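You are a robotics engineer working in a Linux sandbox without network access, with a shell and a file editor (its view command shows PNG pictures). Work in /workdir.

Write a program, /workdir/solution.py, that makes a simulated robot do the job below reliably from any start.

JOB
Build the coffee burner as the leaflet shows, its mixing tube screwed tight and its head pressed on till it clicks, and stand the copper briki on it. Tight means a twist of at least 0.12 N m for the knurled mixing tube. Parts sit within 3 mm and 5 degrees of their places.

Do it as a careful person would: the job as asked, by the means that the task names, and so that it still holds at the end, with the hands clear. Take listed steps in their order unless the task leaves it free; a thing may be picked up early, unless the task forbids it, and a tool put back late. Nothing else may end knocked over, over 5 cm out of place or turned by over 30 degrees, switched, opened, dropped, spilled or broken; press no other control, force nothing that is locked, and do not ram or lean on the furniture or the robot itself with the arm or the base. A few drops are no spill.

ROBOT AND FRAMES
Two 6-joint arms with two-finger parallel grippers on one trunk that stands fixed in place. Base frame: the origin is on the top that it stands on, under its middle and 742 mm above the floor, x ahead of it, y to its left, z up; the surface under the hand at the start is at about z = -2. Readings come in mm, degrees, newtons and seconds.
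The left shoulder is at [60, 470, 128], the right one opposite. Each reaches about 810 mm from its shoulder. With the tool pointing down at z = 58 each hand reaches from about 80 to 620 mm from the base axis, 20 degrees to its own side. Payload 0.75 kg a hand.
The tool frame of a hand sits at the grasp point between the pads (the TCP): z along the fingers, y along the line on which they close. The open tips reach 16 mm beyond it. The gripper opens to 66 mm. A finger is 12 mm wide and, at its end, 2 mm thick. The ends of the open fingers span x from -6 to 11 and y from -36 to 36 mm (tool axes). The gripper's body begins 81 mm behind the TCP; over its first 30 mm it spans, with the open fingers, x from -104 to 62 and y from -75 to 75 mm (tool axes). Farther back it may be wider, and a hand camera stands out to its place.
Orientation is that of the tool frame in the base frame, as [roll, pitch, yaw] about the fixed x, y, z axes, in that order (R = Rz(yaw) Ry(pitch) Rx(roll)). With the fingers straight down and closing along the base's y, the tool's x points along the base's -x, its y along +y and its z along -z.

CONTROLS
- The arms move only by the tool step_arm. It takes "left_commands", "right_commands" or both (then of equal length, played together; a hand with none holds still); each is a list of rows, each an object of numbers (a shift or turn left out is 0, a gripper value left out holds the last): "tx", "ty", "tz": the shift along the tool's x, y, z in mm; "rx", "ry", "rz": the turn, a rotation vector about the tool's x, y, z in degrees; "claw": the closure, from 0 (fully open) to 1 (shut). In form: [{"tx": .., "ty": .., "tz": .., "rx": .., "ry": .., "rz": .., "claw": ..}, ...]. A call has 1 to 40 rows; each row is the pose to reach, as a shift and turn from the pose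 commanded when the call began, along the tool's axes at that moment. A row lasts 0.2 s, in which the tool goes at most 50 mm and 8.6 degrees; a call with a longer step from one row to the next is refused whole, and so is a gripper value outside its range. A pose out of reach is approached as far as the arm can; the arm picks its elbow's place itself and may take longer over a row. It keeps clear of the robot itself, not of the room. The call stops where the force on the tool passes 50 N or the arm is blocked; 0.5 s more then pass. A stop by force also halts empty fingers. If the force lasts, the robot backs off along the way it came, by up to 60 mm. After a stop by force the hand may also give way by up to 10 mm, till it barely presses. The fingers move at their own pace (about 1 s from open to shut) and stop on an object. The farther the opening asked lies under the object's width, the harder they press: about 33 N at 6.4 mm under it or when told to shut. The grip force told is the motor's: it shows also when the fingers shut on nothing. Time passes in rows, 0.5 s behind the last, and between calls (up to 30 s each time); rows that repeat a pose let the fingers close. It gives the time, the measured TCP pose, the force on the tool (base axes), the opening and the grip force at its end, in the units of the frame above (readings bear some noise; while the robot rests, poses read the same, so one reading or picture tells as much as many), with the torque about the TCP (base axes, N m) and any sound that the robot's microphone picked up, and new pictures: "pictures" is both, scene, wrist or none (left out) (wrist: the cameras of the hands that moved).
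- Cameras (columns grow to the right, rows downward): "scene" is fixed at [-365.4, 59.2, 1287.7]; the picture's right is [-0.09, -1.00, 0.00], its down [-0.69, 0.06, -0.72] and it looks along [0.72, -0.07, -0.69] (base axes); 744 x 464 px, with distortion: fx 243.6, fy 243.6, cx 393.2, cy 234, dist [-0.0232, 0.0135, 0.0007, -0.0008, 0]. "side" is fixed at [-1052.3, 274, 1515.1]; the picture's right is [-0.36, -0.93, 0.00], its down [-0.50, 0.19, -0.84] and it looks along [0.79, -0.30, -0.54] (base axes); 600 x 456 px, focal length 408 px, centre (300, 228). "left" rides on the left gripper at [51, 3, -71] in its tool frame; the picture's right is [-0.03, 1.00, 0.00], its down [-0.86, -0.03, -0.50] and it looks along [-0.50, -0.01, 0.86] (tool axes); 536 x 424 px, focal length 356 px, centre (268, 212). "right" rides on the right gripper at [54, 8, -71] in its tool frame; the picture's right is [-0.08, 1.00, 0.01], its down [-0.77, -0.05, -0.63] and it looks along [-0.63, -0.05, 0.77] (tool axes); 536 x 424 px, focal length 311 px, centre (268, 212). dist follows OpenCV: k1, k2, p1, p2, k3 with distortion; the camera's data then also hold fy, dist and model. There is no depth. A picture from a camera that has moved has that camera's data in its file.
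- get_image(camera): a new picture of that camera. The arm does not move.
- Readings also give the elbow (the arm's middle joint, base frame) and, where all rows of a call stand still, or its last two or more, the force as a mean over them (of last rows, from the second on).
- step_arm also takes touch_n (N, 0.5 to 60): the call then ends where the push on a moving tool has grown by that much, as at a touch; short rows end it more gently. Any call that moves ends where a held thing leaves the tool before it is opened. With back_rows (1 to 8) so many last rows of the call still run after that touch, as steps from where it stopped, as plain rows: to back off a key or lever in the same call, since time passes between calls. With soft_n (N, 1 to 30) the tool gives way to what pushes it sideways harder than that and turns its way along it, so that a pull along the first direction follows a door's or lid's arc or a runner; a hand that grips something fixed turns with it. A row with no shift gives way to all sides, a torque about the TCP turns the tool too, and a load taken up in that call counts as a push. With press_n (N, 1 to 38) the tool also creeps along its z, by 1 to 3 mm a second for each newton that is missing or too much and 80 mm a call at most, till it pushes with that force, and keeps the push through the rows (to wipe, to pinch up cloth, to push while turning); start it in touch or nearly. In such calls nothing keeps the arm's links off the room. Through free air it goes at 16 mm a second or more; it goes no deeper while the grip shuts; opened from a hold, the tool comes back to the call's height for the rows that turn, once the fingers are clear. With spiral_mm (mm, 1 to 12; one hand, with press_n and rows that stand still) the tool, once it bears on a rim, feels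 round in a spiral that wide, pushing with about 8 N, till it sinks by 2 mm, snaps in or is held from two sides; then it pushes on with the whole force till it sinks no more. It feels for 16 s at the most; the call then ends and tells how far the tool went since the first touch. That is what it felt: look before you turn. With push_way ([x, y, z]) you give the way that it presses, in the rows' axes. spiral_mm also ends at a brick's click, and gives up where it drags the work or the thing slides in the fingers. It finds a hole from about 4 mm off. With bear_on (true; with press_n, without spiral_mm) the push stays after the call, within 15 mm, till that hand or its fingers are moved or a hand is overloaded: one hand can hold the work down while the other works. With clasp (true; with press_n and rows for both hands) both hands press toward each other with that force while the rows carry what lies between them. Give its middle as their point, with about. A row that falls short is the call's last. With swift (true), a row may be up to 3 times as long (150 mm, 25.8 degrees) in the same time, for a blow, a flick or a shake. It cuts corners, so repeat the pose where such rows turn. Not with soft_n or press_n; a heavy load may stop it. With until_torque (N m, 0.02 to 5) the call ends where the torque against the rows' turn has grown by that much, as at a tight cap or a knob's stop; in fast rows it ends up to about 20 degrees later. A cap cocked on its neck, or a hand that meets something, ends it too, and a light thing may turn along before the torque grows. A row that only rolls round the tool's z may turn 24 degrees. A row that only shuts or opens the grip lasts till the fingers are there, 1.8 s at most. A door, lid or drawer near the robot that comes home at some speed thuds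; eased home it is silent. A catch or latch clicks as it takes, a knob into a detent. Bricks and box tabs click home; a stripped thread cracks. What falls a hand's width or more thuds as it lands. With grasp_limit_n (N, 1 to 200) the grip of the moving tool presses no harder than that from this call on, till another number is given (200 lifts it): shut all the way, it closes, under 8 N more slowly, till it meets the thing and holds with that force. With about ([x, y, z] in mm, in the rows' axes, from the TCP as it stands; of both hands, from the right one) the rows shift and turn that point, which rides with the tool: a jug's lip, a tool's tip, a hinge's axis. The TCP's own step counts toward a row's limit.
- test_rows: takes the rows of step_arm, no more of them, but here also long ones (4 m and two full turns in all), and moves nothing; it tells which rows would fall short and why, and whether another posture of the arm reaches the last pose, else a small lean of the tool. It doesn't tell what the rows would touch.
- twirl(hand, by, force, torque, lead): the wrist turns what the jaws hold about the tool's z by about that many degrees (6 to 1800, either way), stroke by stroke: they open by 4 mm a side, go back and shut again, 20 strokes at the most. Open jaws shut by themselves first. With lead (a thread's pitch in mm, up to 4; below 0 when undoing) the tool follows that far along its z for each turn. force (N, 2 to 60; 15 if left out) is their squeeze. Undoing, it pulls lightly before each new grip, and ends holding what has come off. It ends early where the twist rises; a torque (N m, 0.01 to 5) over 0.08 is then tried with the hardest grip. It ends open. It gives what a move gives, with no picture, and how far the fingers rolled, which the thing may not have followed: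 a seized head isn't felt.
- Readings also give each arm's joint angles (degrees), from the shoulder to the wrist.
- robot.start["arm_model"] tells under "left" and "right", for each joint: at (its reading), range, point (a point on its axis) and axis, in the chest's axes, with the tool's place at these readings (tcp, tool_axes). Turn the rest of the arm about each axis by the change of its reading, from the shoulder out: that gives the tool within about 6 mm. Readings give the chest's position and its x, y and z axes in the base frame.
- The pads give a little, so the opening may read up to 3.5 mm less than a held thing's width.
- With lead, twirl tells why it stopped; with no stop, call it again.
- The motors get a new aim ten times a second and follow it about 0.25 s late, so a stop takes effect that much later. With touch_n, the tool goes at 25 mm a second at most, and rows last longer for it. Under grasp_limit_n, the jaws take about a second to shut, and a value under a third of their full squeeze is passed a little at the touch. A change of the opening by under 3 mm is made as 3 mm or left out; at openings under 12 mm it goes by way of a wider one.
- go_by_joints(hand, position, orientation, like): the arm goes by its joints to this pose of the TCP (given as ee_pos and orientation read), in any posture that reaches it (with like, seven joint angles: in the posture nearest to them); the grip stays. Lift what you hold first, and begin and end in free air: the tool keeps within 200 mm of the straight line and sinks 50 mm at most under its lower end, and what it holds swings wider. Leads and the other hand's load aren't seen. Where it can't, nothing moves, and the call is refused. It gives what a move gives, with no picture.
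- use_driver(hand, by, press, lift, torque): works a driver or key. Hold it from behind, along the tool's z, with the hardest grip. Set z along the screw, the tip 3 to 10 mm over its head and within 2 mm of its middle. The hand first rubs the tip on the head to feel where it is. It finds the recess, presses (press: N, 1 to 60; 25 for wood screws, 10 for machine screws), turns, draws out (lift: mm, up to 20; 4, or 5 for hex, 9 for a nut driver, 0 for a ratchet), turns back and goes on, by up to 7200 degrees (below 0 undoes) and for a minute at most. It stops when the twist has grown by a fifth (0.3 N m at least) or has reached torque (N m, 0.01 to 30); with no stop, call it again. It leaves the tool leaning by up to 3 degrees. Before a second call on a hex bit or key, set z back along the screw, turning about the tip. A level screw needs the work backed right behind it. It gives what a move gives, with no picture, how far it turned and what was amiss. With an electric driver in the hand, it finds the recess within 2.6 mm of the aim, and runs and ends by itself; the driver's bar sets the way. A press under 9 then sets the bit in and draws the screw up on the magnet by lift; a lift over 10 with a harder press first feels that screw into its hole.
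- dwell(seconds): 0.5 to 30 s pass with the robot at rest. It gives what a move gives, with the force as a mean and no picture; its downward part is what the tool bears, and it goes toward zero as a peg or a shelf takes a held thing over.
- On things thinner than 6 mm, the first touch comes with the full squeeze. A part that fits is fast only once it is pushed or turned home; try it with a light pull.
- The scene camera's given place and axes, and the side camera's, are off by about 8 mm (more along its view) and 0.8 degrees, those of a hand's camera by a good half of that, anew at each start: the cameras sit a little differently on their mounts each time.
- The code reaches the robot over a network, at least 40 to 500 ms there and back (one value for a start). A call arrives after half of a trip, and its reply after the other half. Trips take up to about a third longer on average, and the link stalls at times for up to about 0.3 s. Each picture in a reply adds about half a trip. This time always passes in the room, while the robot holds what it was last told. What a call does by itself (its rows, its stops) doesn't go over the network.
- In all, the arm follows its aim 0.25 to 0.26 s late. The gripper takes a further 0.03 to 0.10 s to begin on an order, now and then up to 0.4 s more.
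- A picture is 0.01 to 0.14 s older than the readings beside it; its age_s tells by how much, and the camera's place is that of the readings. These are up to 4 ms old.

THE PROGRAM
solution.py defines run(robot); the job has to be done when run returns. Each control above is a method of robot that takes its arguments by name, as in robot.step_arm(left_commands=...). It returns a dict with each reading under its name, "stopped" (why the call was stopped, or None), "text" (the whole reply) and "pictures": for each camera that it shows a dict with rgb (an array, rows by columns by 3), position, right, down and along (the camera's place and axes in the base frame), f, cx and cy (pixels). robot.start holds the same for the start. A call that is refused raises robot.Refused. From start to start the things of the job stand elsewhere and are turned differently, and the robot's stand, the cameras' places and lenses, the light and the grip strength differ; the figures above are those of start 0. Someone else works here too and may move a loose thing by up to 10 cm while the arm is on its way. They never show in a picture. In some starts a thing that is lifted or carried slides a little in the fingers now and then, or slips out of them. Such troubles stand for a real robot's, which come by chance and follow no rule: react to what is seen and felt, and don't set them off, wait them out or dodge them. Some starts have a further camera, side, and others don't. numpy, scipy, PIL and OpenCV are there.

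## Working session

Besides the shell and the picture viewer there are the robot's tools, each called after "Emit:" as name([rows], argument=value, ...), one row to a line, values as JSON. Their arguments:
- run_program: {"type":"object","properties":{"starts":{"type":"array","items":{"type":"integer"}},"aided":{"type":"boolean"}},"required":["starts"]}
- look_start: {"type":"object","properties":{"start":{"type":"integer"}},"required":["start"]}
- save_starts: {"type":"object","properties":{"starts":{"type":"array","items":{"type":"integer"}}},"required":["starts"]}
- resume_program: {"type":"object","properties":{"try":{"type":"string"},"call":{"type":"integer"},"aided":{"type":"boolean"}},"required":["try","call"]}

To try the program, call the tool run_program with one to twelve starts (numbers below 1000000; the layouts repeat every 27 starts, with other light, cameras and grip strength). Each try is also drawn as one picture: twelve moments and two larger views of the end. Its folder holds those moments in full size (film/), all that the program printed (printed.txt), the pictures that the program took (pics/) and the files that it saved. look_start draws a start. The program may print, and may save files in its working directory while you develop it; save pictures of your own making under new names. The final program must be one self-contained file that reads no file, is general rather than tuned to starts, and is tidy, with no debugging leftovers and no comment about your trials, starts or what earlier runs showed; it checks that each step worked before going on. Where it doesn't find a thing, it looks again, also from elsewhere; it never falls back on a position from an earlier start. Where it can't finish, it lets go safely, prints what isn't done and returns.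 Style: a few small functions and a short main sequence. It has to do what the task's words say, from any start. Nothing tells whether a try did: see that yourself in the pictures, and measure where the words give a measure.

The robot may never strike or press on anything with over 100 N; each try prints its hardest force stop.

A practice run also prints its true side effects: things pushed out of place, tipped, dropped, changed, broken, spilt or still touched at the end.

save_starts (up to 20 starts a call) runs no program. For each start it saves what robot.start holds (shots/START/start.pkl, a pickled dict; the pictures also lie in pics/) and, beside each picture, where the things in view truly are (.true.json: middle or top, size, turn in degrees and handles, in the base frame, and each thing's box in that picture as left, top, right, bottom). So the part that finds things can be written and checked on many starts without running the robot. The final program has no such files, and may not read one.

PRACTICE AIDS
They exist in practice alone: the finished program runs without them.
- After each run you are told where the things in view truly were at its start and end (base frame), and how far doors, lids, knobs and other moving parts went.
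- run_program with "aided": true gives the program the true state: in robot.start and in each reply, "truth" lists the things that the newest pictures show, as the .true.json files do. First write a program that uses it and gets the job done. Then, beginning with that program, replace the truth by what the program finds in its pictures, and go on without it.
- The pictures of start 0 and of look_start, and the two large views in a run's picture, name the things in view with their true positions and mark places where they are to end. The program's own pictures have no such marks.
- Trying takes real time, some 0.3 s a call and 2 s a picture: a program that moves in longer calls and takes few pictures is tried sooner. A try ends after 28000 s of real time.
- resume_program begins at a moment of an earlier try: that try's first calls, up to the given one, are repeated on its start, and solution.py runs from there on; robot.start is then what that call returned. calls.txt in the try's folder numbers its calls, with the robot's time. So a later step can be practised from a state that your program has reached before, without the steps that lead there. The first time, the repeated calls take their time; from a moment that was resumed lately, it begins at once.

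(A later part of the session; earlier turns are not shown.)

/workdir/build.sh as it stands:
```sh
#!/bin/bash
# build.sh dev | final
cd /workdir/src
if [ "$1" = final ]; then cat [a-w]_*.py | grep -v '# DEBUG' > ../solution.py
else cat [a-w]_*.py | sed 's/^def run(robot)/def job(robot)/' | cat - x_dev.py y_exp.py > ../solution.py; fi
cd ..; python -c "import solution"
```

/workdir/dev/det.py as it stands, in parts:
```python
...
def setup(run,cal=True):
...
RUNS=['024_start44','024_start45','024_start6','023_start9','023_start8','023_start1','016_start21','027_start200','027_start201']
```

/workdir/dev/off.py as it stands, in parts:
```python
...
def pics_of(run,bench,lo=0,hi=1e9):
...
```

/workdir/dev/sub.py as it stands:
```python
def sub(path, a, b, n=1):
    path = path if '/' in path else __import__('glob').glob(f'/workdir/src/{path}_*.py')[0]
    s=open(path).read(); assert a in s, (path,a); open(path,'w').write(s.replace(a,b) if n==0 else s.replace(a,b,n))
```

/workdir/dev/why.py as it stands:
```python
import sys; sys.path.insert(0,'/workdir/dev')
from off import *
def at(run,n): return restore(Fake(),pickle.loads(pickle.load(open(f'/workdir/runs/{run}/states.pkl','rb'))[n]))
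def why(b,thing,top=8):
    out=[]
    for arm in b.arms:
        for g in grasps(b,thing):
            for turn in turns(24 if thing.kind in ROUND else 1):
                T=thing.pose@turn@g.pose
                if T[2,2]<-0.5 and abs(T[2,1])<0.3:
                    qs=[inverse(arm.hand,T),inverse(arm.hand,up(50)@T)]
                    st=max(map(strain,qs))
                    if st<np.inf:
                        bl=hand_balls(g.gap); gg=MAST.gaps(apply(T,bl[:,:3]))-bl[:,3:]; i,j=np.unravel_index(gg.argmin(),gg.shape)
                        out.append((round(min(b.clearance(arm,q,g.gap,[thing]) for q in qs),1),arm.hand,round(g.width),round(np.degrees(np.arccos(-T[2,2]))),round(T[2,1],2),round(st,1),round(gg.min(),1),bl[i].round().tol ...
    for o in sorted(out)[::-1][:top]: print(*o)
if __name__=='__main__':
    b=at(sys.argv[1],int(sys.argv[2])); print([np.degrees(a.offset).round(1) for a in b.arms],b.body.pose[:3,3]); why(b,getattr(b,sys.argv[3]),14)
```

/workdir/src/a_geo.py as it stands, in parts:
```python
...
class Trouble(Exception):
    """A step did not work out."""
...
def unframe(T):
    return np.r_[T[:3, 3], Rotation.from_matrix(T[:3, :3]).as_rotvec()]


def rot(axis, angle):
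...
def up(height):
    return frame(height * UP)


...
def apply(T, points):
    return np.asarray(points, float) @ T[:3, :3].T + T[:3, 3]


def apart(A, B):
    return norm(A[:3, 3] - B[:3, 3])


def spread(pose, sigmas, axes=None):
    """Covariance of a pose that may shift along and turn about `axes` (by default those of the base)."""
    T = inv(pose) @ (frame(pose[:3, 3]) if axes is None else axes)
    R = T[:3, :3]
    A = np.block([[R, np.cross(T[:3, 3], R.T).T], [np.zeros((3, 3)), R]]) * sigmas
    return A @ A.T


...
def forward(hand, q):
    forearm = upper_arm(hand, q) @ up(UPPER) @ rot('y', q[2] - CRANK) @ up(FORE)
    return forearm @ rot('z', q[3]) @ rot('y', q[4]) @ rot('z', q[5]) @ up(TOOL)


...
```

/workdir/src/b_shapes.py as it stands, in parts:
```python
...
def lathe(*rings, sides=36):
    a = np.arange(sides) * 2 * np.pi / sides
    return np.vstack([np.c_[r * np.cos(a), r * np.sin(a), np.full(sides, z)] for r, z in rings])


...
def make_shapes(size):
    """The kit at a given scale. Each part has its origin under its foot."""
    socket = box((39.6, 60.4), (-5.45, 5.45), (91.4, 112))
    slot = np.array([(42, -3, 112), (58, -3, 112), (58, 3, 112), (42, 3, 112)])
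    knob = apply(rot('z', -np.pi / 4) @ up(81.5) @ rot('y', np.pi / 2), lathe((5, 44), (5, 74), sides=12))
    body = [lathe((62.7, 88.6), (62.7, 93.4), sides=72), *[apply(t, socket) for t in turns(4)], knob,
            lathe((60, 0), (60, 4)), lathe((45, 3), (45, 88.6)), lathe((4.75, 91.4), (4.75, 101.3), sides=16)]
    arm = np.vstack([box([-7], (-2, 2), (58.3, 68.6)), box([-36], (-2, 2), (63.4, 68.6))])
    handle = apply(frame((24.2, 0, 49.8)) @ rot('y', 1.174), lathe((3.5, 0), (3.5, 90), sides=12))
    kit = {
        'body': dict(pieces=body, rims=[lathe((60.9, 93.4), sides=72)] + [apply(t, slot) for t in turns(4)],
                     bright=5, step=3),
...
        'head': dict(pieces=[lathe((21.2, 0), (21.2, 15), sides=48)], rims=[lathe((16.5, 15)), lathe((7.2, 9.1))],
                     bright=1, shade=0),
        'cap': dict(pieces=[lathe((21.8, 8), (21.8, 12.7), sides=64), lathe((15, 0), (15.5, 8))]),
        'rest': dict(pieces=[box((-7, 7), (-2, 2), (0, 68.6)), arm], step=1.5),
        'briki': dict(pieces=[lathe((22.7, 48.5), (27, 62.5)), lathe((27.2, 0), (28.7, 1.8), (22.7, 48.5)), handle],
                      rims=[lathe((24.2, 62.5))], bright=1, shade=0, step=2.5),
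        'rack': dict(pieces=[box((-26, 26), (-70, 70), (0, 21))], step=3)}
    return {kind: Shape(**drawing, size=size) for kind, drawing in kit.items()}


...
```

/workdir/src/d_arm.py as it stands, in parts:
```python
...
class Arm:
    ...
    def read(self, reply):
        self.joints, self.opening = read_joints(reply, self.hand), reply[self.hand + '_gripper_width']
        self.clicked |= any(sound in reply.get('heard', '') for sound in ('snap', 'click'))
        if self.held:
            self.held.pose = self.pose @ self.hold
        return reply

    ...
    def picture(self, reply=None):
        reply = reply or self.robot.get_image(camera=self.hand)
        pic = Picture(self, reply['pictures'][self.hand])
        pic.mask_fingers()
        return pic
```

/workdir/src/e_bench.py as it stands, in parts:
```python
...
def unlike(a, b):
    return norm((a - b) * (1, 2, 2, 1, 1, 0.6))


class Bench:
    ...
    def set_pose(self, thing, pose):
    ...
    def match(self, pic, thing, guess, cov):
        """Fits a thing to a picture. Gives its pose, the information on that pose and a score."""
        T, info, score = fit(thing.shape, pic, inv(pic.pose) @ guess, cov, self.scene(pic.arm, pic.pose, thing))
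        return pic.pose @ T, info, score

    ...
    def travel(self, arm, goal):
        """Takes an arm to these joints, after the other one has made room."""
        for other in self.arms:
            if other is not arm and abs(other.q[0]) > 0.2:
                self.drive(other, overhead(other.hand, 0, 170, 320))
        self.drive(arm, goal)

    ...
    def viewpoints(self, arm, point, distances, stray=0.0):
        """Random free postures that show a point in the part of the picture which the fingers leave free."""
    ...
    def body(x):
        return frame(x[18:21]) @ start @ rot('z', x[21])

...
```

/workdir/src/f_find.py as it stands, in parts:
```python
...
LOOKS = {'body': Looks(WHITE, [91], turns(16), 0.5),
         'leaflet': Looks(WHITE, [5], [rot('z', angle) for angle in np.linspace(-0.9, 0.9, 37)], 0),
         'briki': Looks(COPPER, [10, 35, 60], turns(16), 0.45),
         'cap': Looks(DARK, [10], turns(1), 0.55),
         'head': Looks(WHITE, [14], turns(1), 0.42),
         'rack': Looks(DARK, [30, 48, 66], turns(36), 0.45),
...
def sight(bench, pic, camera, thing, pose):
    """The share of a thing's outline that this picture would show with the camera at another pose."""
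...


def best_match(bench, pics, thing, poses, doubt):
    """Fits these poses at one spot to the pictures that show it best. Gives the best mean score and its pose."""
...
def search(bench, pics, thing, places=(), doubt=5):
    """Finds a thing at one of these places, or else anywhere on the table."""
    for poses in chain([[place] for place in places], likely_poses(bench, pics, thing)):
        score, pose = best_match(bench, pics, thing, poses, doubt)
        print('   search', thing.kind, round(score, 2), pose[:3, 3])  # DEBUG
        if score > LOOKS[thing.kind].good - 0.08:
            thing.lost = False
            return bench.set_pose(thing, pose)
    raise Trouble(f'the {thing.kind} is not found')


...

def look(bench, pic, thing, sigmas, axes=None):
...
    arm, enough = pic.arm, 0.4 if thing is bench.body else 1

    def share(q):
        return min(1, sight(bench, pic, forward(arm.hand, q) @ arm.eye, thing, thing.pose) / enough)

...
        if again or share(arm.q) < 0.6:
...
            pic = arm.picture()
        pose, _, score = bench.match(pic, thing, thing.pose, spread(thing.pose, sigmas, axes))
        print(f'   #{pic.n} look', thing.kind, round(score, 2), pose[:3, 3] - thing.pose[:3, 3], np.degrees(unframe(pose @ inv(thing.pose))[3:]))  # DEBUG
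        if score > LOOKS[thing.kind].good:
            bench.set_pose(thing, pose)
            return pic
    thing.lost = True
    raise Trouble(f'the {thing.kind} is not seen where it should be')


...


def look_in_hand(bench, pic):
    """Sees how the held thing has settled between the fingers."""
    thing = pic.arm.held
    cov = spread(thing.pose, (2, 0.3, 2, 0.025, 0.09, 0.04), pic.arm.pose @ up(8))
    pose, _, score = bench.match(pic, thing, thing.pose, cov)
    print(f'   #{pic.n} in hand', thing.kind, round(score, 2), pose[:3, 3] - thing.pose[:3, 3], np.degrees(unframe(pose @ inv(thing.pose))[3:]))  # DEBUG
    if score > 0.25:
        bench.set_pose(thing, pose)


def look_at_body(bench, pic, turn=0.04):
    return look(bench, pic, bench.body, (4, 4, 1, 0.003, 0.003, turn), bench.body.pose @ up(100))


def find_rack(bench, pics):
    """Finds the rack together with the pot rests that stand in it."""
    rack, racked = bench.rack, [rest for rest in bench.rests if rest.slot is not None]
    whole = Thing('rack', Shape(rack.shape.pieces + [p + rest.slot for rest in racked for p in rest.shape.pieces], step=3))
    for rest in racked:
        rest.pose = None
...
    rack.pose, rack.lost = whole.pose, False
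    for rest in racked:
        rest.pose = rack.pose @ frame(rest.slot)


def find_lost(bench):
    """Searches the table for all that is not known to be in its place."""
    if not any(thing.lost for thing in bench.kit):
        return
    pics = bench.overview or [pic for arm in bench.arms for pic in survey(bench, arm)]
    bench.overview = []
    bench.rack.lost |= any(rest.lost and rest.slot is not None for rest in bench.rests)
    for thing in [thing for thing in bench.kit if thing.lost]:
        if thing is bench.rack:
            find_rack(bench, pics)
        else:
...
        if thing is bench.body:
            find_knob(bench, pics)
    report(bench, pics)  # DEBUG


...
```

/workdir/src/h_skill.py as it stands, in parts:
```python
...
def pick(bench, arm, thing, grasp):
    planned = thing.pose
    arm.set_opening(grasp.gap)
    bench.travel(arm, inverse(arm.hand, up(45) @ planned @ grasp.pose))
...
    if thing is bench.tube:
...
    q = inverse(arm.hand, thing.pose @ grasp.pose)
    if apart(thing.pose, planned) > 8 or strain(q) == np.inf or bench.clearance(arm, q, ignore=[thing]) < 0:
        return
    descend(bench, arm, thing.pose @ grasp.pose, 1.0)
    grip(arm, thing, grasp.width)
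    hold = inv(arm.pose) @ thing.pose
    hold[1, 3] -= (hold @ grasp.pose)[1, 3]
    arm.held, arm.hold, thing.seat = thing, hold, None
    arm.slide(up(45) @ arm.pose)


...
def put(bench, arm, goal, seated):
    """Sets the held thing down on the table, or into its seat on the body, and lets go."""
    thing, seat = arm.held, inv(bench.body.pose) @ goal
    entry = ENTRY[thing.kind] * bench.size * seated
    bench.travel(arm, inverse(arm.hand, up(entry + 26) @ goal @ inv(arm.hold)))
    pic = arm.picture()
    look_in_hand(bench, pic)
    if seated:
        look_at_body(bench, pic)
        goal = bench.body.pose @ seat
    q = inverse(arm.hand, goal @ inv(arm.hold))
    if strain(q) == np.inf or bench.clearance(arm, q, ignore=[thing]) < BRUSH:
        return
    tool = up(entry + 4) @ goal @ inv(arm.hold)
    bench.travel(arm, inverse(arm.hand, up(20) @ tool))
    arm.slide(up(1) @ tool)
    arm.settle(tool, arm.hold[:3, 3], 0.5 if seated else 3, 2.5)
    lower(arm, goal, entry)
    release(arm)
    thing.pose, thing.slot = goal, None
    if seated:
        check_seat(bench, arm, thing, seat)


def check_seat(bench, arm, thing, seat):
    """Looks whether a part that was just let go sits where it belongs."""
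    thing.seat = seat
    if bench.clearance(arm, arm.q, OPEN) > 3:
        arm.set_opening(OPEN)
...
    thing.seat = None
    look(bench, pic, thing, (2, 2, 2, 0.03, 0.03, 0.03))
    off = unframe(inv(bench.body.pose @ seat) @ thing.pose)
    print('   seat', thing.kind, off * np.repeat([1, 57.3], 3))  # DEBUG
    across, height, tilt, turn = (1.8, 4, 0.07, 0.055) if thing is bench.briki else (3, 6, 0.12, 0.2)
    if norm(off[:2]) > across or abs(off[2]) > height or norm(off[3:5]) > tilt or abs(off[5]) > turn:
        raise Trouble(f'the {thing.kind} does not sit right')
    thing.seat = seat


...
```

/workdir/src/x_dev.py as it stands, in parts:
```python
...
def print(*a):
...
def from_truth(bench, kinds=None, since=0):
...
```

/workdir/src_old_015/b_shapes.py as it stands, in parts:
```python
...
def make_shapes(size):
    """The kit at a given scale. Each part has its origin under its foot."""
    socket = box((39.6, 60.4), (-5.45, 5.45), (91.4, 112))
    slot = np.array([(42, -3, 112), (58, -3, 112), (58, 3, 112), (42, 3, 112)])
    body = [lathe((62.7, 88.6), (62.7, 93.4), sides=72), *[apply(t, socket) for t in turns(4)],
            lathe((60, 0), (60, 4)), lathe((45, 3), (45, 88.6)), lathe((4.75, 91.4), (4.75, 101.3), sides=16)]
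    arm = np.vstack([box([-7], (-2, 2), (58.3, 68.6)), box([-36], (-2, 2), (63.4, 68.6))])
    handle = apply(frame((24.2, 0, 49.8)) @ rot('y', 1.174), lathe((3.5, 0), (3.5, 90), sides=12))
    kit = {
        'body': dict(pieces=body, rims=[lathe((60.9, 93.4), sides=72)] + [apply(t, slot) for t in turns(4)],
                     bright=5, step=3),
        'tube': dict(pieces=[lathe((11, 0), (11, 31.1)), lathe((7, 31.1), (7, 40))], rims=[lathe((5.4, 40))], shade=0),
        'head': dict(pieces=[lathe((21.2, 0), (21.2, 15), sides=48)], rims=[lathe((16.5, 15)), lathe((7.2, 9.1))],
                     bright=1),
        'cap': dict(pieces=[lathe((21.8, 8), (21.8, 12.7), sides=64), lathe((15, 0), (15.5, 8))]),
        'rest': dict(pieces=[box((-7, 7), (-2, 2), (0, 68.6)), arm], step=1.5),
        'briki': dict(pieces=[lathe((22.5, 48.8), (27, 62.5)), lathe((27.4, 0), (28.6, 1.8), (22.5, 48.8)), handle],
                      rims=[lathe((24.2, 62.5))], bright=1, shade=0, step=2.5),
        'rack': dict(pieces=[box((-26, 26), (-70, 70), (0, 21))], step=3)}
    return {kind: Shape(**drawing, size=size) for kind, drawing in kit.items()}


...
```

```bash
cd /workdir && python - <<'E'
import sys; sys.path.insert(0,'dev')
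from sub import sub
sub('b',"""        'tube': dict(pieces=[lathe((11, 0), (11, 31.1)), lathe((7, 31.1), (7, 40))], rims=[lathe((5.4, 40))], shade=0),
""","""        'tube': dict(pieces=[lathe((11, 0), (11, 32)), lathe((7.1, 32), (7.1, 38.8), (5.7, 40.2))],
                     rims=[lathe((5.1, 40.2)), lathe((6.5, 0))[::-1]], shade=0),
""")
sub('b',"[lathe((22.5, 48.8), (27, 62.5)), lathe((27.4, 0), (28.6, 1.8), (22.5, 48.8)), handle]","[lathe((22.7, 48.5), (27, 62.5)), lathe((27.2, 0), (28.7, 1.8), (22.7, 48.5)), handle]")
s=open('src/f_find.py').read()
a,b=s.index('def view('),s.index('def look_in_hand')
s=s[:a]+'''def look(bench, pic, thing, sigmas, axes=None):
    """Updates a thing's pose from a picture or, if that does not show it well, from another one taken nearby."""
    arm, enough, tried = pic.arm, 0.4 if thing is bench.body else 1, []

    def share(q):
        return min(1, sight(bench, pic, forward(arm.hand, q) @ arm.eye, thing, thing.pose) / enough)

    while len(tried) < 2:
        if tried or share(arm.q) < 0.6:
            postures = bench.viewpoints(arm, apply(thing.pose, thing.shape.pieces[0].mean(0)), (150, 220), 0.25)
            bench.travel(arm, max(postures or [arm.q], key=lambda q: share(q) - 0.15 * unlike(q, arm.q)))
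            pic = arm.picture()
        tried.append(pic)
        pose, _, score = bench.match(pic, thing, thing.pose, spread(thing.pose, sigmas, axes))
        print(f'   #{pic.n} look', thing.kind, round(score, 2), pose[:3, 3] - thing.pose[:3, 3], np.degrees(unframe(pose @ inv(thing.pose))[3:]))  # DEBUG
        if score > LOOKS[thing.kind].good:
            bench.set_pose(thing, pose)
            return pic
    thing.lost = True
    raise Trouble(f'the {thing.kind} is not seen where it should be')


def look_for_neck(bench, pic):
    """Turns the tube's pose end for end if that fits the picture clearly better."""
    tube = bench.tube
    poses = tube.pose, tube.pose @ up(34 * bench.size) @ rot('x', np.pi)
    (as_thought, _), (turned, pose) = [best_match(bench, [pic], tube, [pose], 3) for pose in poses]
    print('   neck', round(as_thought, 2), round(turned, 2))  # DEBUG
    if turned > as_thought + 0.08:
        tube.pose = pose


'''+s[b:]
s=s.replace("    look(bench, pic, bench.body, (4, 4, 1","    return look(bench, pic, bench.body, (4, 4, 1")
s=s.replace("""    arm, enough, tried = pic.arm, 0.4 if thing is bench.body else 1, []
""","""    arm, enough = pic.arm, 0.4 if thing is bench.body else 1
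""").replace("""    while len(tried) < 2:
        if tried or share""","""    for again in (False, True):
        if again or share""").replace("        tried.append(pic)\n","")
s=s.replace("""            search(bench, pics, thing, [thing.pose])
""","""            on_burner = thing.pose is not None and apart(thing.pose, bench.body.pose @ up(130)) < 80
            search(bench, pics, thing, [thing.pose] * int(on_burner))
""").replace("search(bench, pics, whole, [rack.pose])","search(bench, pics, whole)").replace(" for place in places if place is not None]"," for place in places]")
open('src/f_find.py','w').write(s)
sub('h',"""    pic = view(bench, arm.picture(), thing)
    if thing is bench.tube:
        thing.pose = best_match(bench, [pic], thing, [planned, planned @ up(36) @ rot('x', np.pi)], 4)[1]
    look(bench, pic, thing, (5, 5, 2, 0.008, 0.008, 0.1))
""","""    pic = look(bench, arm.picture(), thing, (5, 5, 2, 0.008, 0.008, 0.1))
    if thing is bench.tube:
        look_for_neck(bench, pic)
""")
sub('h',"look_at_body(bench, view(bench, pic, bench.body))","look_at_body(bench, pic)")
sub('h',"""    pic = view(bench, arm.picture(), bench.body)
    look_at_body(bench, pic, 0.15)
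""","""    pic = look_at_body(bench, arm.picture(), 0.15)
""")
E
./build.sh; grep -n "view(" src/*.py; cat > tmp/t.py <<'E'
import sys; sys.path.insert(0,'/workdir/dev')
from det import *
for run in RUNS[int(sys.argv[1])::2]:
    b,PP,tr=setup(run); from_truth(b); true=b.tube.pose; P=PP[:16]; S.print=lambda *a:0
    b.tube.pose=None; search(b,P,b.tube); fl=b.tube.pose@up(34*b.size)@rot('x',np.pi)
    print(run,(apply(b.tube.pose,(0,0,20))-apply(true,(0,0,20))).round(1),[round(best_match(b,P,b.tube,[p],5)[0],2) for p in (b.tube.pose,fl)])
if sys.argv[1]=='1':
  S.print=print
  for run,ns in (('027_start200',(188,192)),('027_start201',(220,224)),('024_start45',(97,)),('024_start44',(180,197))):
    for n in ns:
        b=at(run,n); p=pics_of(run,b,n,n)[0]; print(run,n,end=''); look_for_neck(b,p)
E
export OMP_NUM_THREADS=1; (timeout 550 python tmp/t.py 0 >tmp/o0 2>&1 & timeout 550 python tmp/t.py 1 > tmp/o1 2>&1; wait); cat tmp/o0 tmp/o1
```

```text
024_start44 [2.1 1.2 0. ] [np.float64(0.78), np.float64(0.6)]
024_start6 [0.5 1.8 0. ] [np.float64(0.69), np.float64(0.44)]
023_start8 [ 2.1 -0.5  0. ] [np.float64(0.68), np.float64(0.46)]
016_start21 [-2.9  3.8  0. ] [np.float64(0.45), np.float64(0.36)]
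027_start201 [-4.4 -0.8  0. ] [np.float64(0.74), np.float64(0.54)]
024_start45 [-1.1  1.3  0. ] [np.float64(0.82), np.float64(0.52)]
023_start9 [2.5 1.8 0. ] [np.float64(0.71), np.float64(0.51)]
023_start1 [-2.4 -0.2  0. ] [np.float64(0.74), np.float64(0.53)]
027_start200 [ 0.6 -1.8  0. ] [np.float64(0.69), np.float64(0.56)]
027_start200 188   neck 0.49 0.74
027_start200 192   neck 0.75 0.45
027_start201 220   neck 0.44 0.69
027_start201 224   neck 0.66 0.36
024_start45 97   neck 0.79 0.5
024_start44 180   neck 0.5 0.8
024_start44 197   neck 0.41 0.68
```

Emit:
run_program(starts=[200,201,202,203], aided=true)

```text
start 200: the program ran to its end; ended at 1333 s after 739 calls; force stops 0; side effects: none; picture: runs/028_start200/film.png
truly, at the start (base frame, mm): burner body middle [213.0, 19.0, 50.0], turned 29.0 degrees; flame cap middle [132.0, 262.0, 3.0], turned 71.0 degrees; pot rest middle [193.0, -193.0, 34.0], turned -55.0 degrees; pot rest middle [220.0, -173.0, 34.0], turned -54.0 degrees; pot rest middle [248.0, -153.0, 34.0], turned -54.0 degrees; pot rest middle [275.0, -134.0, 34.0], turned -54.0 degrees; copper briki middle [47.0, -230.0, 38.0], turned 88.0 degrees; knurled mixing tube middle [6.0, 248.0, 8.0], turned 160.0 degrees; burner head middle [214.0, 173.0, 4.0], turned 122.0 degrees; leaflet middle [479.0, 76.0, 130.0], turned -100.0 degrees; ouzo glass middle [520.0, -509.0, 46.0], turned -91.0 degrees; pot rest rack middle [242.0, -174.0, 7.0], turned -54.0 degrees
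truly, at the end (base frame, mm): burner body middle [127.0, 61.0, 50.0], turned 28.0 degrees; flame cap middle [127.0, 61.0, 129.0], turned 70.0 degrees; pot rest middle [113.0, 90.0, 115.0], turned 119.0 degrees; pot rest middle [155.0, 77.0, 115.0], turned 28.0 degrees; pot rest middle [143.0, 34.0, 115.0], turned -62.0 degrees; pot rest middle [99.0, 46.0, 115.0], turned -152.0 degrees; copper briki middle [161.0, 80.0, 188.0], turned 28.0 degrees; burner head middle [127.0, 61.0, 121.0], turned 112.0 degrees; ouzo glass middle [520.0, -509.0, 46.0], turned -91.0 degrees; pot rest rack middle [241.0, -177.0, 7.0], turned -55.0 degrees; cappuccino cup middle [557.0, 545.0, 34.0], turned -135.0 degrees
Mishap: the views of the body do not agree
The burner is built and the briki is on it.
calls 739 cpu 67

start 201: the program ran to its end; ended at 1097 s after 754 calls; force stops 0; side effects: gazaki tube is still touched; picture: runs/028_start201/film.png
truly, at the start (base frame, mm): burner body middle [225.0, -105.0, 50.0], turned -170.0 degrees; flame cap middle [128.0, 55.0, -1.0], turned 128.0 degrees; pot rest middle [214.0, -429.0, 32.0], turned -89.0 degrees; pot rest middle [251.0, -428.0, 32.0], turned -89.0 degrees; pot rest middle [287.0, -427.0, 32.0], turned -89.0 degrees; pot rest middle [324.0, -426.0, 32.0], turned -89.0 degrees; copper briki middle [149.0, -258.0, 37.0], turned 175.0 degrees; knurled mixing tube middle [252.0, 43.0, 4.0], turned 19.0 degrees; burner head middle [157.0, 281.0, 0.0], turned 130.0 degrees; cappuccino cup middle [415.0, 467.0, 28.0], turned -105.0 degrees; pot rest rack middle [269.0, -442.0, 3.0], turned -89.0 degrees; wine jug middle [409.0, 791.0, 53.0], turned -30.0 degrees; leaflet middle [429.0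, 79.0, 127.0], turned -78.0 degrees
truly, at the end (base frame, mm): burner body middle [197.0, -122.0, 160.0], turned -161.0 degrees; flame cap middle [128.0, 55.0, -1.0], turned 128.0 degrees; pot rest middle [214.0, -429.0, 32.0], turned -89.0 degrees; pot rest middle [251.0, -428.0, 32.0], turned -89.0 degrees; pot rest middle [287.0, -427.0, 32.0], turned -89.0 degrees; pot rest middle [324.0, -426.0, 32.0], turned -89.0 degrees; copper briki middle [149.0, -258.0, 37.0], turned 175.0 degrees; knurled mixing tube middle [208.0, -124.0, 216.0], turned -31.0 degrees; burner head middle [157.0, 281.0, 0.0], turned 130.0 degrees; leaflet middle [429.0, 79.0, 127.0], turned -78.0 degrees; cappuccino cup middle [415.0, 467.0, 28.0], turned -105.0 degrees; pot rest rack middle [269.0, -442.0, 3.0], turned -89.0 degrees
Mishap: the tube is not seen where it should be
Mishap: the right arm stopped short (stopped in row 9 (right hand): the held thing left the tool; the commanded pose is now the measured one)
Mishap: the right arm stopped short (stopped in row 9 (right hand): the held thing left the tool; the commanded pose is now the measured one)
Mishap: the tube does not come tight
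Mishap: the body is not seen where it should be
Traceback line 1406, in run
    job(R)
    ~~~^^^
  File "solution.py", line 1283, in job
    while steps and persist(bench, steps[0][1]):
                    ~~~~~~~^^^^^^^^^^^^^^^^^^^^
  File "solution.py", line 1270, in persist
    mishap(bench, attempt)  # DEBUG
    ~~~~~~^^^^^^^^^^^^^^^^
  File "solution.py", line 1369, in mishap
    if R.mishaps > MAX_MISHAPS: raise RuntimeError('too many mishaps')
                                ^^^^^^^^^^^^^^^^^^^^^^^^^^^^^^^^^^^^^^
RuntimeError: too many mishaps

calls 754 cpu 77

start 202: the program ran to its end; ended at 1229 s after 742 calls; force stops 0; side effects: none; picture: runs/028_start202/film.png
truly, at the start (base frame, mm): burner body middle [222.0, 117.0, 52.0], turned 30.0 degrees; flame cap middle [126.0, 338.0, 1.0], turned 34.0 degrees; pot rest middle [352.0, -308.0, 34.0], turned -45.0 degrees; pot rest middle [377.0, -282.0, 34.0], turned -46.0 degrees; pot rest middle [403.0, -257.0, 34.0], turned -45.0 degrees; pot rest middle [429.0, -231.0, 34.0], turned -45.0 degrees; copper briki middle [159.0, -159.0, 39.0], turned 167.0 degrees; knurled mixing tube middle [186.0, -33.0, 6.0], turned -62.0 degrees; burner head middle [73.0, 58.0, 3.0], turned 20.0 degrees; leaflet middle [447.0, 84.0, 136.0], turned -76.0 degrees; pot rest rack middle [400.0, -280.0, 6.0], turned -45.0 degrees; ouzo glass middle [606.0, -504.0, 45.0], turned -35.0 degrees
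truly, at the end (base frame, mm): burner body middle [220.0, 122.0, 52.0], turned 22.0 degrees; flame cap middle [220.0, 122.0, 136.0], turned -64.0 degrees; pot rest middle [246.0, 126.0, 127.0], turned 22.0 degrees; pot rest middle [209.0, 144.0, 134.0], turned 118.0 degrees; pot rest middle [208.0, 154.0, 122.0], turned 112.0 degrees; pot rest middle [186.0, 110.0, 122.0], turned -158.0 degrees; copper briki middle [159.0, -159.0, 39.0], turned 167.0 degrees; knurled mixing tube middle [220.0, 122.0, 108.0], turned 104.0 degrees; burner head middle [220.0, 122.0, 128.0], turned 58.0 degrees; pot rest rack middle [397.0, -283.0, 6.0], turned -45.0 degrees; cappuccino cup middle [376.0, 620.0, 29.0], turned -140.0 degrees
Mishap: the rest does not go into its seat
Mishap: the rest does not go into its seat
Mishap: the rest is not seen where it should be
Mishap: no grasp brings the rest to its seat
Mishap: no grasp brings the rest to its seat
Traceback line 1406, in run
    job(R)
    ~~~^^^
  File "solution.py", line 1283, in job
    while steps and persist(bench, steps[0][1]):
                    ~~~~~~~^^^^^^^^^^^^^^^^^^^^
  File "solution.py", line 1270, in persist
    mishap(bench, attempt)  # DEBUG
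    ~~~~~~^^^^^^^^^^^^^^^^
  File "solution.py", line 1369, in mishap
    if R.mishaps > MAX_MISHAPS: raise RuntimeError('too many mishaps')
                                ^^^^^^^^^^^^^^^^^^^^^^^^^^^^^^^^^^^^^^
RuntimeError: too many mishaps

calls 742 cpu 63

start 203: the program ran to its end; ended at 1186 s after 720 calls; force stops 0; side effects: none; picture: runs/028_start203/film.png
truly, at the start (base frame, mm): burner body middle [290.0, -8.0, 49.0], turned -73.0 degrees; flame cap middle [261.0, 146.0, -2.0], turned 153.0 degrees; pot rest middle [51.0, -240.0, 32.0], turned -38.0 degrees; pot rest middle [73.0, -211.0, 32.0], turned -38.0 degrees; pot rest middle [96.0, -182.0, 32.0], turned -38.0 degrees; pot rest middle [118.0, -153.0, 32.0], turned -38.0 degrees; copper briki middle [242.0, -218.0, 36.0], turned 81.0 degrees; knurled mixing tube middle [27.0, 231.0, 3.0], turned 73.0 degrees; burner head middle [136.0, 53.0, -1.0], turned 14.0 degrees; cappuccino cup middle [568.0, 471.0, 26.0], turned -141.0 degrees; ouzo glass middle [604.0, -477.0, 44.0], turned -21.0 degrees; pot rest rack middle [96.0, -205.0, 3.0], turned -38.0 degrees
truly, at the end (base frame, mm): burner body middle [290.0, -8.0, 49.0], turned -72.0 degrees; flame cap middle [290.0, -9.0, 135.0], turned 157.0 degrees; pot rest middle [301.0, -42.0, 120.0], turned -72.0 degrees; pot rest middle [257.0, -19.0, 120.0], turned -162.0 degrees; pot rest middle [279.0, 25.0, 120.0], turned 108.0 degrees; copper briki middle [303.0, -47.0, 199.0], turned -73.0 degrees; knurled mixing tube middle [290.0, -8.0, 106.0], turned -126.0 degrees; burner head middle [290.0, -8.0, 126.0], turned -3.0 degrees; pot rest rack middle [96.0, -208.0, 3.0], turned -38.0 degrees
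Mishap: the tube is not seen where it should be
Mishap: the body is not seen where it should be
The burner is built and the briki is on it.
calls 720 cpu 82
```

```bash
cd /workdir && grep -v -e truth -e tint runs/028_start201/out.txt | cut -c1-190 | sed -n 9,70p; cat dev/tr.py
```

```text
== #97 tube cost 7.2 right lean 90 w 22.5 to [ 279.58 -300.      2.62]
   #103 look tube 0.0 [-0.32 -0.17 -0.03] [-0.    0.   -0.01]
   #105 look tube 0.0 [-0.2   0.03 -0.02] [-0.    0.    0.16]
Mishap: the tube is not seen where it should be
   !! #105 ['taken'] [66.0, 36.0]
   search tube 0.74 [207.48 118.42   2.62]
== #145 tube cost 7.1 left lean 90 w 22.5 to [189.79 167.69   2.62]
   #149 look tube 0.72 [ 0.06 -0.19  0.22] [-0.02  0.02 -0.17]
   neck 0.72 0.39
   #156 down [-0.06  0.58 -0.47  0.02 -0.18 -0.29]
   #157 grip 21.1 -1.4
   #160 in hand tube 0.68 [-0.38 -0.12  0.04] [0.15 0.17 0.83]
   #162 over [ 0.29 -0.21  6.11] [-0.21 -0.15 -0.11] [-0.4, -0.6, 1.9]
   #163 sunk 0 [ 0.75  1.88 -0.54] [ 1.03  0.39 -0.1 ] [-1.3, 4.9, 13.5]
== #166 tube cost 3.7 right lean 49 w 22.5 to [ 221.91 -104.57   88.19]
   #171 look tube 0.71 [-3.54  2.3  -0.16] [ 0.37  0.22 -0.18]
   neck 0.73 0.43
   #175 down [ 0.6  -0.35  0.37  0.22  0.06  0.04]
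   #176 grip 21.1 -1.4
Mishap: the right arm stopped short (stopped in row 9 (right hand): the held thing left the tool; the commanded pose is now the measured one)
   !! #177 ["right joints allow a turn about the tool's z of: [240.0, -100.0]", 'stopped in row 9 (right hand): the held thing left the tool; the commanded pose is now the measured one'] [36
   search tube 0.74 [182.32 169.59   2.62]
== #218 tube cost 3.8 right lean 49 w 22.5 to [ 221.91 -104.57   88.19]
   #221 look tube 0.77 [-3.61  2.09 -0.23] [0.03 0.02 0.3 ]
   neck 0.77 0.54
   #226 down [-0.85  0.14  0.41 -0.1   0.02 -0.02]
   #227 grip 21.0 -1.5
Mishap: the right arm stopped short (stopped in row 9 (right hand): the held thing left the tool; the commanded pose is now the measured one)
   !! #228 ["right joints allow a turn about the tool's z of: [60.0, -280.0]", 'stopped in row 9 (right hand): the held thing left the tool; the commanded pose is now the measured one'] [66.
   search tube 0.74 [174.02 176.47   2.62]
== #269 tube cost 3.8 left lean 49 w 22.5 to [ 221.91 -104.57   88.19]
   #274 look tube 0.85 [-0.98  0.61 -0.22] [0.   0.   0.27]
   neck 0.85 0.58
   #281 down [-0.14 -0.17  0.83 -0.    0.23  0.02]
   #282 grip 21.1 -1.4
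   #286 in hand tube 0.94 [-0.93  0.45 -1.04] [1.54 2.65 0.09]
   #286 look body 0.48 [-0.91 -0.02  0.15] [ 0.06  0.06 -0.05]
   #288 look body 0.55 [-0.29 -0.37  0.64] [-0.03 -0.01  0.02]
   #290 over [ 0.25 -0.43 12.27] [-0.46  0.19  0.27] [0.8, -1.1, 2.1]
   #291 sunk 0 [-0.13 -0.58  5.93] [-0.15  0.37  0.32] [-1.7, 5.2, 5.0]
   #293 sunk 1.5 [ 0.1  -2.46  2.04] [-0.06  0.09 -0.01] [-1.4, 5.3, 5.7]
   #294 down [ 0.15 -2.55  2.09] [-0.08  0.09 -0.02] [-0.9, 8.6, 4.1]
   #299 look body 0.53 [-0.04 -2.28 -0.42] [ 0.1   0.08 -0.73]
   #299 look tube 0.78 [ 0.17 -0.03  2.44] [ 0.43  0.56 -0.01]
   seat tube [ 0.16  0.07  2.44  0.03  0.71 -0.01]
== #299 tighten right 31
   #305 look body 0.81 [ 0.27  0.26 -0.17] [-0.01  0.14  0.15]
   #313 down [-0.56 -0.25 -0.08  0.14 -0.06 -0.01]
   #323 grip 21.3 -1.2
      stroke 0.068 0.05 [0.05 0.03 0.05 0.07 0.07 0.03 0.04 0.07 0.04 0.   0.05 0.08] 87 0 3.5
   #414 look body 0.82 [-0.08 -0.13 -0.31] [ 0.01  0.09 -0.06]
   #419 down [ 0.24 -0.23  0.7   0.21  0.24  0.06]
   #429 grip 21.4 -1.1
      stroke 0.085 0.035 [ 0.02  0.03  0.06  0.04  0.03  0.03 -0.01  0.01  0.   -0.03  0.04  0.04] 56 0 3.3
   #489 look body 0.81 [-0.02 -0.08  0.01] [ 0.02  0.02 -0.3 ]
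   #493 down [ 0.04 -0.25  0.49 -0.1  -0.05 -0.04]
   #503 grip 21.4 -1.1
      stroke 0.092 0.015 [ 0.01  0.05 -0.    0.01  0.02  0.03  0.02  0.01  0.03  0.02  0.01 -0.01] 37 0 4.5
   #544 look body 0.81 [ 0.19 -1.15  0.11] [-0.02  0.01 -0.  ]
   #555 down [ 0.06  0.2  -0.63  0.1  -0.09 -0.24]
   #565 grip 21.6 -0.9
      stroke 0.091 0.022 [-0.    0.02 -0.    0.06  0.02  0.05  0.02  0.07  0.05 -0.    0.03  0.04] 42 0 4.3
"""tr.py run a b names...: truth along the calls"""
import sys; sys.path.insert(0,'/workdir/dev')
import pickle,numpy as np
L=pickle.load(open(f'/workdir/runs/{sys.argv[1]}/log.pkl','rb'))
for e in L:
    if int(sys.argv[2])<=e['n']<=int(sys.argv[3]):
        r=e['r']; h='left' if 'left' in str(list(e['kw'].items())[:1]) else 'right'
        print(e['n'],e['name'][:4],r.get(h+'_joint angles',[0])[-1],r.get(h+'_ee_pos'),r.get(h+'_force'),r.get(h+'_ft_torque',[0]*3)[2],r.get(h+'_gripper_width'),[(t['centre'],t['yaw'],t['tilt'],*[(k,v) for k,v in t.items() if k not in('name','centre','yaw','tilt','size','foot_top_z','box')]) for t in r.get('truth',[]) if any(k in t['name'] for k in sys.argv[4:])])
```

```bash
cd /workdir && grep -v -e truth -e tint runs/028_start202/out.txt | cut -c1-190 | grep -B22 -A34 -m1 Mishap
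```

```text
   #384 down [-0.36  0.23  0.59  0.12  0.37 -0.04]
   #385 grip 43.0 -1.1
   #388 in hand cap 0.98 [-0.41 -0.21 -0.08] [-0.17  0.28  0.04]
   #388 look body 0.83 [ 0.22  0.7  -0.14] [0.05 0.02 0.07]
   #391 over [0.08 0.37 9.29] [-0.05 -0.02  0.05] [0.9, -2.5, -0.9]
   #392 sunk 0 [-0.22  0.07 -0.03] [1.19 0.45 0.03] [-0.6, 0.8, 1.5]
   #393 down [-0.16 -0.   -2.28] [1.51 0.54 0.04] [-1.2, 3.0, 1.8]
   #398 look body 0.83 [-0.1   0.15  0.09] [0.07 0.05 0.01]
   #398 look cap 0.94 [-0.03 -0.41 -3.3 ] [ 0.19 -0.19  0.  ]
   seat cap [ 0.22  0.33 -3.3  -0.07  0.25  0.  ]
== #398 rest cost 5.6 right lean 49 w 43.0 to [190.99 162.78  83.13]
   #405 look rest 0.85 [ 4.38  4.88 -1.9 ] [-0.32  0.18  1.08]
   #410 down [-0.24 -0.31  0.74 -0.03 -0.   -0.02]
   #411 grip 42.2 -0.8
   #415 in hand rest 0.88 [-0.65  1.16  1.94] [0.96 0.39 0.14]
   #415 look body 0.8 [-0.48  0.38 -0.23] [ 0.06 -0.18  0.26]
   #421 over [-0.13 -0.37 24.27] [-0.04  0.03  0.02] [-0.2, 7.0, -2.3]
   #422 sunk 0 [-0.12 -0.93 20.69] [-0.11  0.11 -0.1 ] [0.3, 5.2, 0.3]
   #424 sunk 1.5 [-0.51  0.64 24.57] [ 0.55  0.41 -0.57] [0.0, 2.5, 1.6]
   #426 sunk 2.5 [ 0.39 -2.86 20.51] [-0.08  0.56 -1.44] [-0.2, -3.3, 0.6]
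   #428 sunk 3.5 [-0.51 -0.72 23.47] [ 0.51  0.87 -1.56] [0.0, -3.1, -0.9]
   #430 sunk 2.0 [-0.47 -1.   22.5 ] [ 0.51  0.95 -1.71] [-0.5, 6.2, 2.5]
Mishap: the rest does not go into its seat
   !! #430 ["right joints allow a turn about the tool's z of: [280.0, -60.0]"] [66.0, 42.2]
== #432 rest cost 15.2 right lean 49 w 42.2 to [190.03 162.96  82.87]
   #434 in hand rest 0.79 [-1.02 -1.83 -1.87] [-2.15  1.22 -0.37]
   #434 look body 0.82 [0.36 0.51 0.21] [ 0.06 -0.12  0.05]
   #437 over [-0.18 -0.23 28.63] [ 0.08  0.28 -0.2 ] [0.7, 2.6, 1.1]
   #438 sunk 0 [-0.27 -0.07 20.45] [-0.5   0.24 -0.14] [-0.2, 0.3, 1.1]
   #440 sunk 1.5 [-0.28 -0.08 12.04] [-1.09  0.09 -0.37] [-0.4, -3.0, 0.9]
   #441 down [ 0.11 -0.93 -0.25] [-2.21  0.08 -0.39] [0.2, -8.0, -0.8]
   #446 look body 0.85 [-0.08  0.42 -0.24] [ 0.14 -0.11 -0.33]
   #448 look rest 0.69 [ 1.21  0.08 -1.37] [ 0.68 -0.25 -0.01]
   seat rest [-0.52 -1.09 -1.37 -0.56 -0.47 -0.01]
== #448 rest cost 3.1 left lean 0 w 4.0 to [259.15 144.8   83.12]
   #453 look rest 0.57 [ 0.94 -0.81 -0.02] [-0.05  0.12  0.94]
   #457 down [ 0.48 -0.26  0.03  0.09  0.13  0.03]
   #458 grip 2.9 -1.1
   #461 in hand rest 0.84 [-6.38 -4.06 -0.78] [-2.77  4.07  0.56]
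   #461 look body 0.65 [-0.1  -1.08  0.26] [-0.11  0.34 -0.43]
   #463 over [-0.27  0.33 27.24] [-0.04 -0.06 -0.02] [0.6, -0.2, 1.9]
   #464 sunk 0 [-0.57  1.1  18.01] [ 1.11  0.56 -0.02] [-1.4, 1.8, 3.6]
   #465 down [ 0.48 -0.89 17.7 ] [ 1.51  0.55 -0.06] [-4.7, 6.5, 22.8]
   #470 look body 0.66 [ 0.14 -0.31  0.17] [-0.06  0.18 -0.05]
   #470 look rest 0.48 [-1.2  -1.05 -0.05] [1.95 0.02 3.57]
   seat rest [-1.56 -0.33 -0.06  1.69 -0.93  3.58]
== #470 rest cost 7.9 right lean 49 w 4.0 to [191.41 162.79  83.41]
   #477 look rest 0.88 [ 2.76  7.24 -0.83] [ 0.08 -0.15  0.68]
== #477 rest cost 9.5 right lean 25 w 43.0 to [240.75  74.51  83.41]
   #481 look rest 0.73 [0.69 0.15 1.68] [-0.12 -0.09  0.28]
   #490 down [-0.25 -0.67  0.57 -0.53  0.05  0.13]
   #491 grip 42.2 -0.8
   #494 in hand rest 0.73 [1.05 0.37 0.43] [ 0.28 -0.78  0.24]
   #496 look body 0.75 [-0.48  0.56 -0.09] [ 0.15 -0.18  0.38]
   #504 over [-0.41  0.01 25.91] [0.48 0.3  0.89] [-0.9, -2.4, -0.9]
   #505 sunk 0 [-0.07  0.29 21.69] [0.05 0.38 0.91] [-1.2, -4.9, 1.1]
   #507 sunk 1.5 [ 1.98  0.29 14.44] [-0.66  0.4   0.82] [-1.9, -9.6, -2.5]
```

```bash
cd /workdir && python dev/tr.py 028_start201 290 299 tube body | cut -c1-200; python dev/tr.py 028_start201 321 412 tube body | awk 'NR<6||NR%9==0'; python dev/tr.py 028_start201 429 490 tube body | awk 'NR%15==0';  python dev/tr.py 028_start201 174 179 tube; python dev/ms.py 028_201:286,288,299,305,414,489
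```

```text
290 step 84.8 [204.3, -114.0, 136.5] [0.8, -1.1, 2.1] -0.04 21.0 [([225.0, -105.0, 50.0], -170.0, 0), ([226.0, -105.0, 123.0], 178.0, 1)]
291 step 85.2 [203.9, -114.3, 130.1] [-1.7, 5.2, 5.0] 0.14 21.0 [([225.0, -105.0, 50.0], -170.0, 0), ([226.0, -105.0, 116.0], 178.0, 1)]
292 step 85.4 [203.4, -115.5, 126.2] [0.7, 3.0, 2.1] -0.04 21.0 [([225.0, -106.0, 50.0], -170.0, 0), ([225.0, -106.0, 112.0], 178.0, 0)]
293 step 85.5 [203.7, -116.0, 126.3] [-1.4, 5.3, 5.7] 0.03 21.0 [([226.0, -107.0, 50.0], -170.0, 0), ([226.0, -107.0, 112.0], 178.0, 0)]
294 step 85.5 [203.9, -116.2, 126.3] [-0.9, 8.6, 4.1] 0.14 21.0 [([226.0, -107.0, 50.0], -170.0, 0), ([226.0, -107.0, 112.0], 178.0, 0)]
295 step 85.0 [204.0, -116.3, 126.4] [1.6, 5.2, 2.7] 0.0 21.0 [([226.0, -107.0, 50.0], -170.0, 0), ([226.0, -107.0, 112.0], 178.0, 0)]
296 step 85.0 [202.4, -117.3, 125.7] [0.3, 0.0, 2.1] -0.03 36.0 [([226.0, -107.0, 50.0], -170.0, 0), ([226.0, -107.0, 112.0], 178.0, 0)]
297 step 77.7 [201.0, -118.1, 154.6] [0.0, 1.0, -3.3] -0.04 36.0 [([226.0, -107.0, 50.0], -170.0, 0), ([226.0, -107.0, 112.0], 178.0, 0)]
298 step 77.7 [200.8, -118.0, 156.6] [0.5, -2.0, -3.7] 0.07 66.0 [([226.0, -107.0, 50.0], -170.0, 0), ([226.0, -107.0, 112.0], 178.0, 0)]
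299 get_ 0 None None 0 None [([226.0, -107.0, 50.0], -170.0, 0), ([226.0, -107.0, 112.0], 178.0, 0)]
321 step -136.6 [221.7, -111.4, 112.6] [-2.0, -3.7, -1.4] 0.07 36.0 [([226.0, -107.0, 50.0], -170.0, 0), ([226.0, -107.0, 112.0], 178.0, 0)]
322 step -134.9 [221.9, -111.5, 112.6] [-1.4, -4.0, -0.5] 0.08 36.0 [([226.0, -107.0, 50.0], -170.0, 0), ([226.0, -107.0, 112.0], 178.0, 0)]
323 step -134.8 [222.7, -111.0, 112.5] [-0.4, -0.6, 0.5] 0.1 21.3 [([226.0, -107.0, 50.0], -170.0, 0), ([226.0, -107.0, 112.0], 178.0, 0)]
324 step -134.8 [222.7, -111.1, 112.3] [-0.4, -2.9, 13.3] 0.03 21.3 [([226.0, -107.0, 50.0], -170.0, 0), ([226.0, -107.0, 112.0], 178.0, 0)]
325 step -132.6 [222.7, -111.1, 112.3] [0.9, 1.3, 14.3] 0.12 21.3 [([226.0, -107.0, 50.0], -170.0, 0), ([226.0, -107.0, 112.0], 175.0, 0)]
329 step -121.2 [222.7, -110.9, 112.2] [1.1, 1.3, 12.9] 0.14 21.3 [([226.0, -107.0, 50.0], -170.0, 0), ([226.0, -107.0, 112.0], 164.0, 0)]
338 step -95.5 [222.7, -110.0, 112.0] [-0.5, 0.9, 12.5] 0.12 21.3 [([226.0, -107.0, 50.0], -170.0, 0), ([226.0, -107.0, 112.0], 138.0, 0)]
347 step -69.7 [223.0, -109.7, 111.8] [1.2, 1.6, 11.9] 0.16 21.1 [([226.0, -107.0, 50.0], -170.0, 0), ([226.0, -107.0, 112.0], 111.0, 0)]
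356 step -43.9 [223.3, -109.5, 111.8] [0.2, 0.2, 11.6] 0.12 21.1 [([226.0, -107.0, 50.0], -170.0, 0), ([226.0, -107.0, 112.0], 85.0, 0)]
365 step -11.2 [224.0, -109.9, 111.4] [1.6, 1.5, 11.6] 0.1 21.1 [([226.0, -107.0, 50.0], -170.0, 0), ([226.0, -107.0, 112.0], 51.0, 0)]
374 step 49.1 [224.4, -110.4, 110.5] [1.1, 0.2, 10.5] 0.08 20.7 [([226.0, -107.0, 50.0], -170.0, 0), ([226.0, -107.0, 112.0], -16.0, 0)]
383 step 74.7 [224.3, -110.7, 110.3] [1.5, 0.7, 11.0] 0.12 20.6 [([226.0, -107.0, 50.0], -170.0, 0), ([226.0, -107.0, 111.0], -42.0, 0)]
392 step 100.4 [224.0, -110.9, 110.0] [1.6, 0.8, 9.7] 0.14 20.6 [([226.0, -107.0, 50.0], -170.0, 0), ([226.0, -107.0, 111.0], -68.0, 0)]
401 step 126.1 [223.8, -111.0, 109.9] [1.0, 1.4, 9.7] 0.1 20.6 [([226.0, -107.0, 50.0], -170.0, 0), ([226.0, -107.0, 111.0], -94.0, 0)]
410 step 142.7 [223.6, -111.0, 149.0] [-0.3, 0.1, -2.9] 0.0 35.5 [([226.0, -107.0, 50.0], -170.0, 0), ([226.0, -107.0, 111.0], -111.0, 0)]
443 step -57.3 [223.7, -110.9, 112.3] [0.0, 0.1, 13.6] 0.11 21.4 [([226.0, -107.0, 50.0], -171.0, 0), ([226.0, -107.0, 111.0], 171.0, 0)]
458 step 5.9 [223.6, -110.9, 112.0] [0.8, -0.4, 13.9] 0.12 21.4 [([226.0, -107.0, 50.0], -171.0, 0), ([226.0, -107.0, 111.0], 107.0, 0)]
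473 step 83.2 [223.5, -110.8, 111.4] [-1.0, 0.3, 10.9] 0.14 21.4 [([226.0, -107.0, 50.0], -171.0, 0), ([226.0, -107.0, 110.0], 29.0, 0)]
488 step -147.9 [223.1, -110.8, 159.6] [0.1, -1.0, -2.1] -0.08 35.5 [([225.0, -107.0, 50.0], -171.0, 0), ([225.0, -107.0, 110.0], -37.0, 0)]
174 step -73.9 [210.6, 147.5, 24.8] [-0.6, 1.3, 2.2] 0.0 36.0 [([205.0, 151.0, 4.0], -151.0, 90)]
175 step -73.9 [211.6, 147.8, 20.5] [-2.8, -7.0, 1.6] 0.05 36.0 [([205.0, 151.0, 4.0], -151.0, 90)]
176 step -73.9 [211.7, 148.2, 20.5] [-5.1, -9.3, 2.1] -0.03 21.1 [([205.0, 152.0, 4.0], -150.0, 90)]
177 step -69.0 [210.6, 146.2, 58.6] [-1.7, -5.1, -0.4] -0.01 0.0 [([197.0, 155.0, 4.0], -149.0, 90)]
178 step -69.0 [211.2, 146.8, 58.8] [2.1, 3.8, 1.0] 0.05 0.0 [([197.0, 155.0, 4.0], -149.0, 90)]
179 step -69.0 [210.8, 147.1, 59.2] [0.8, 2.8, 1.4] 0.03 36.0 [([197.0, 155.0, 4.0], -149.0, 90)]
```

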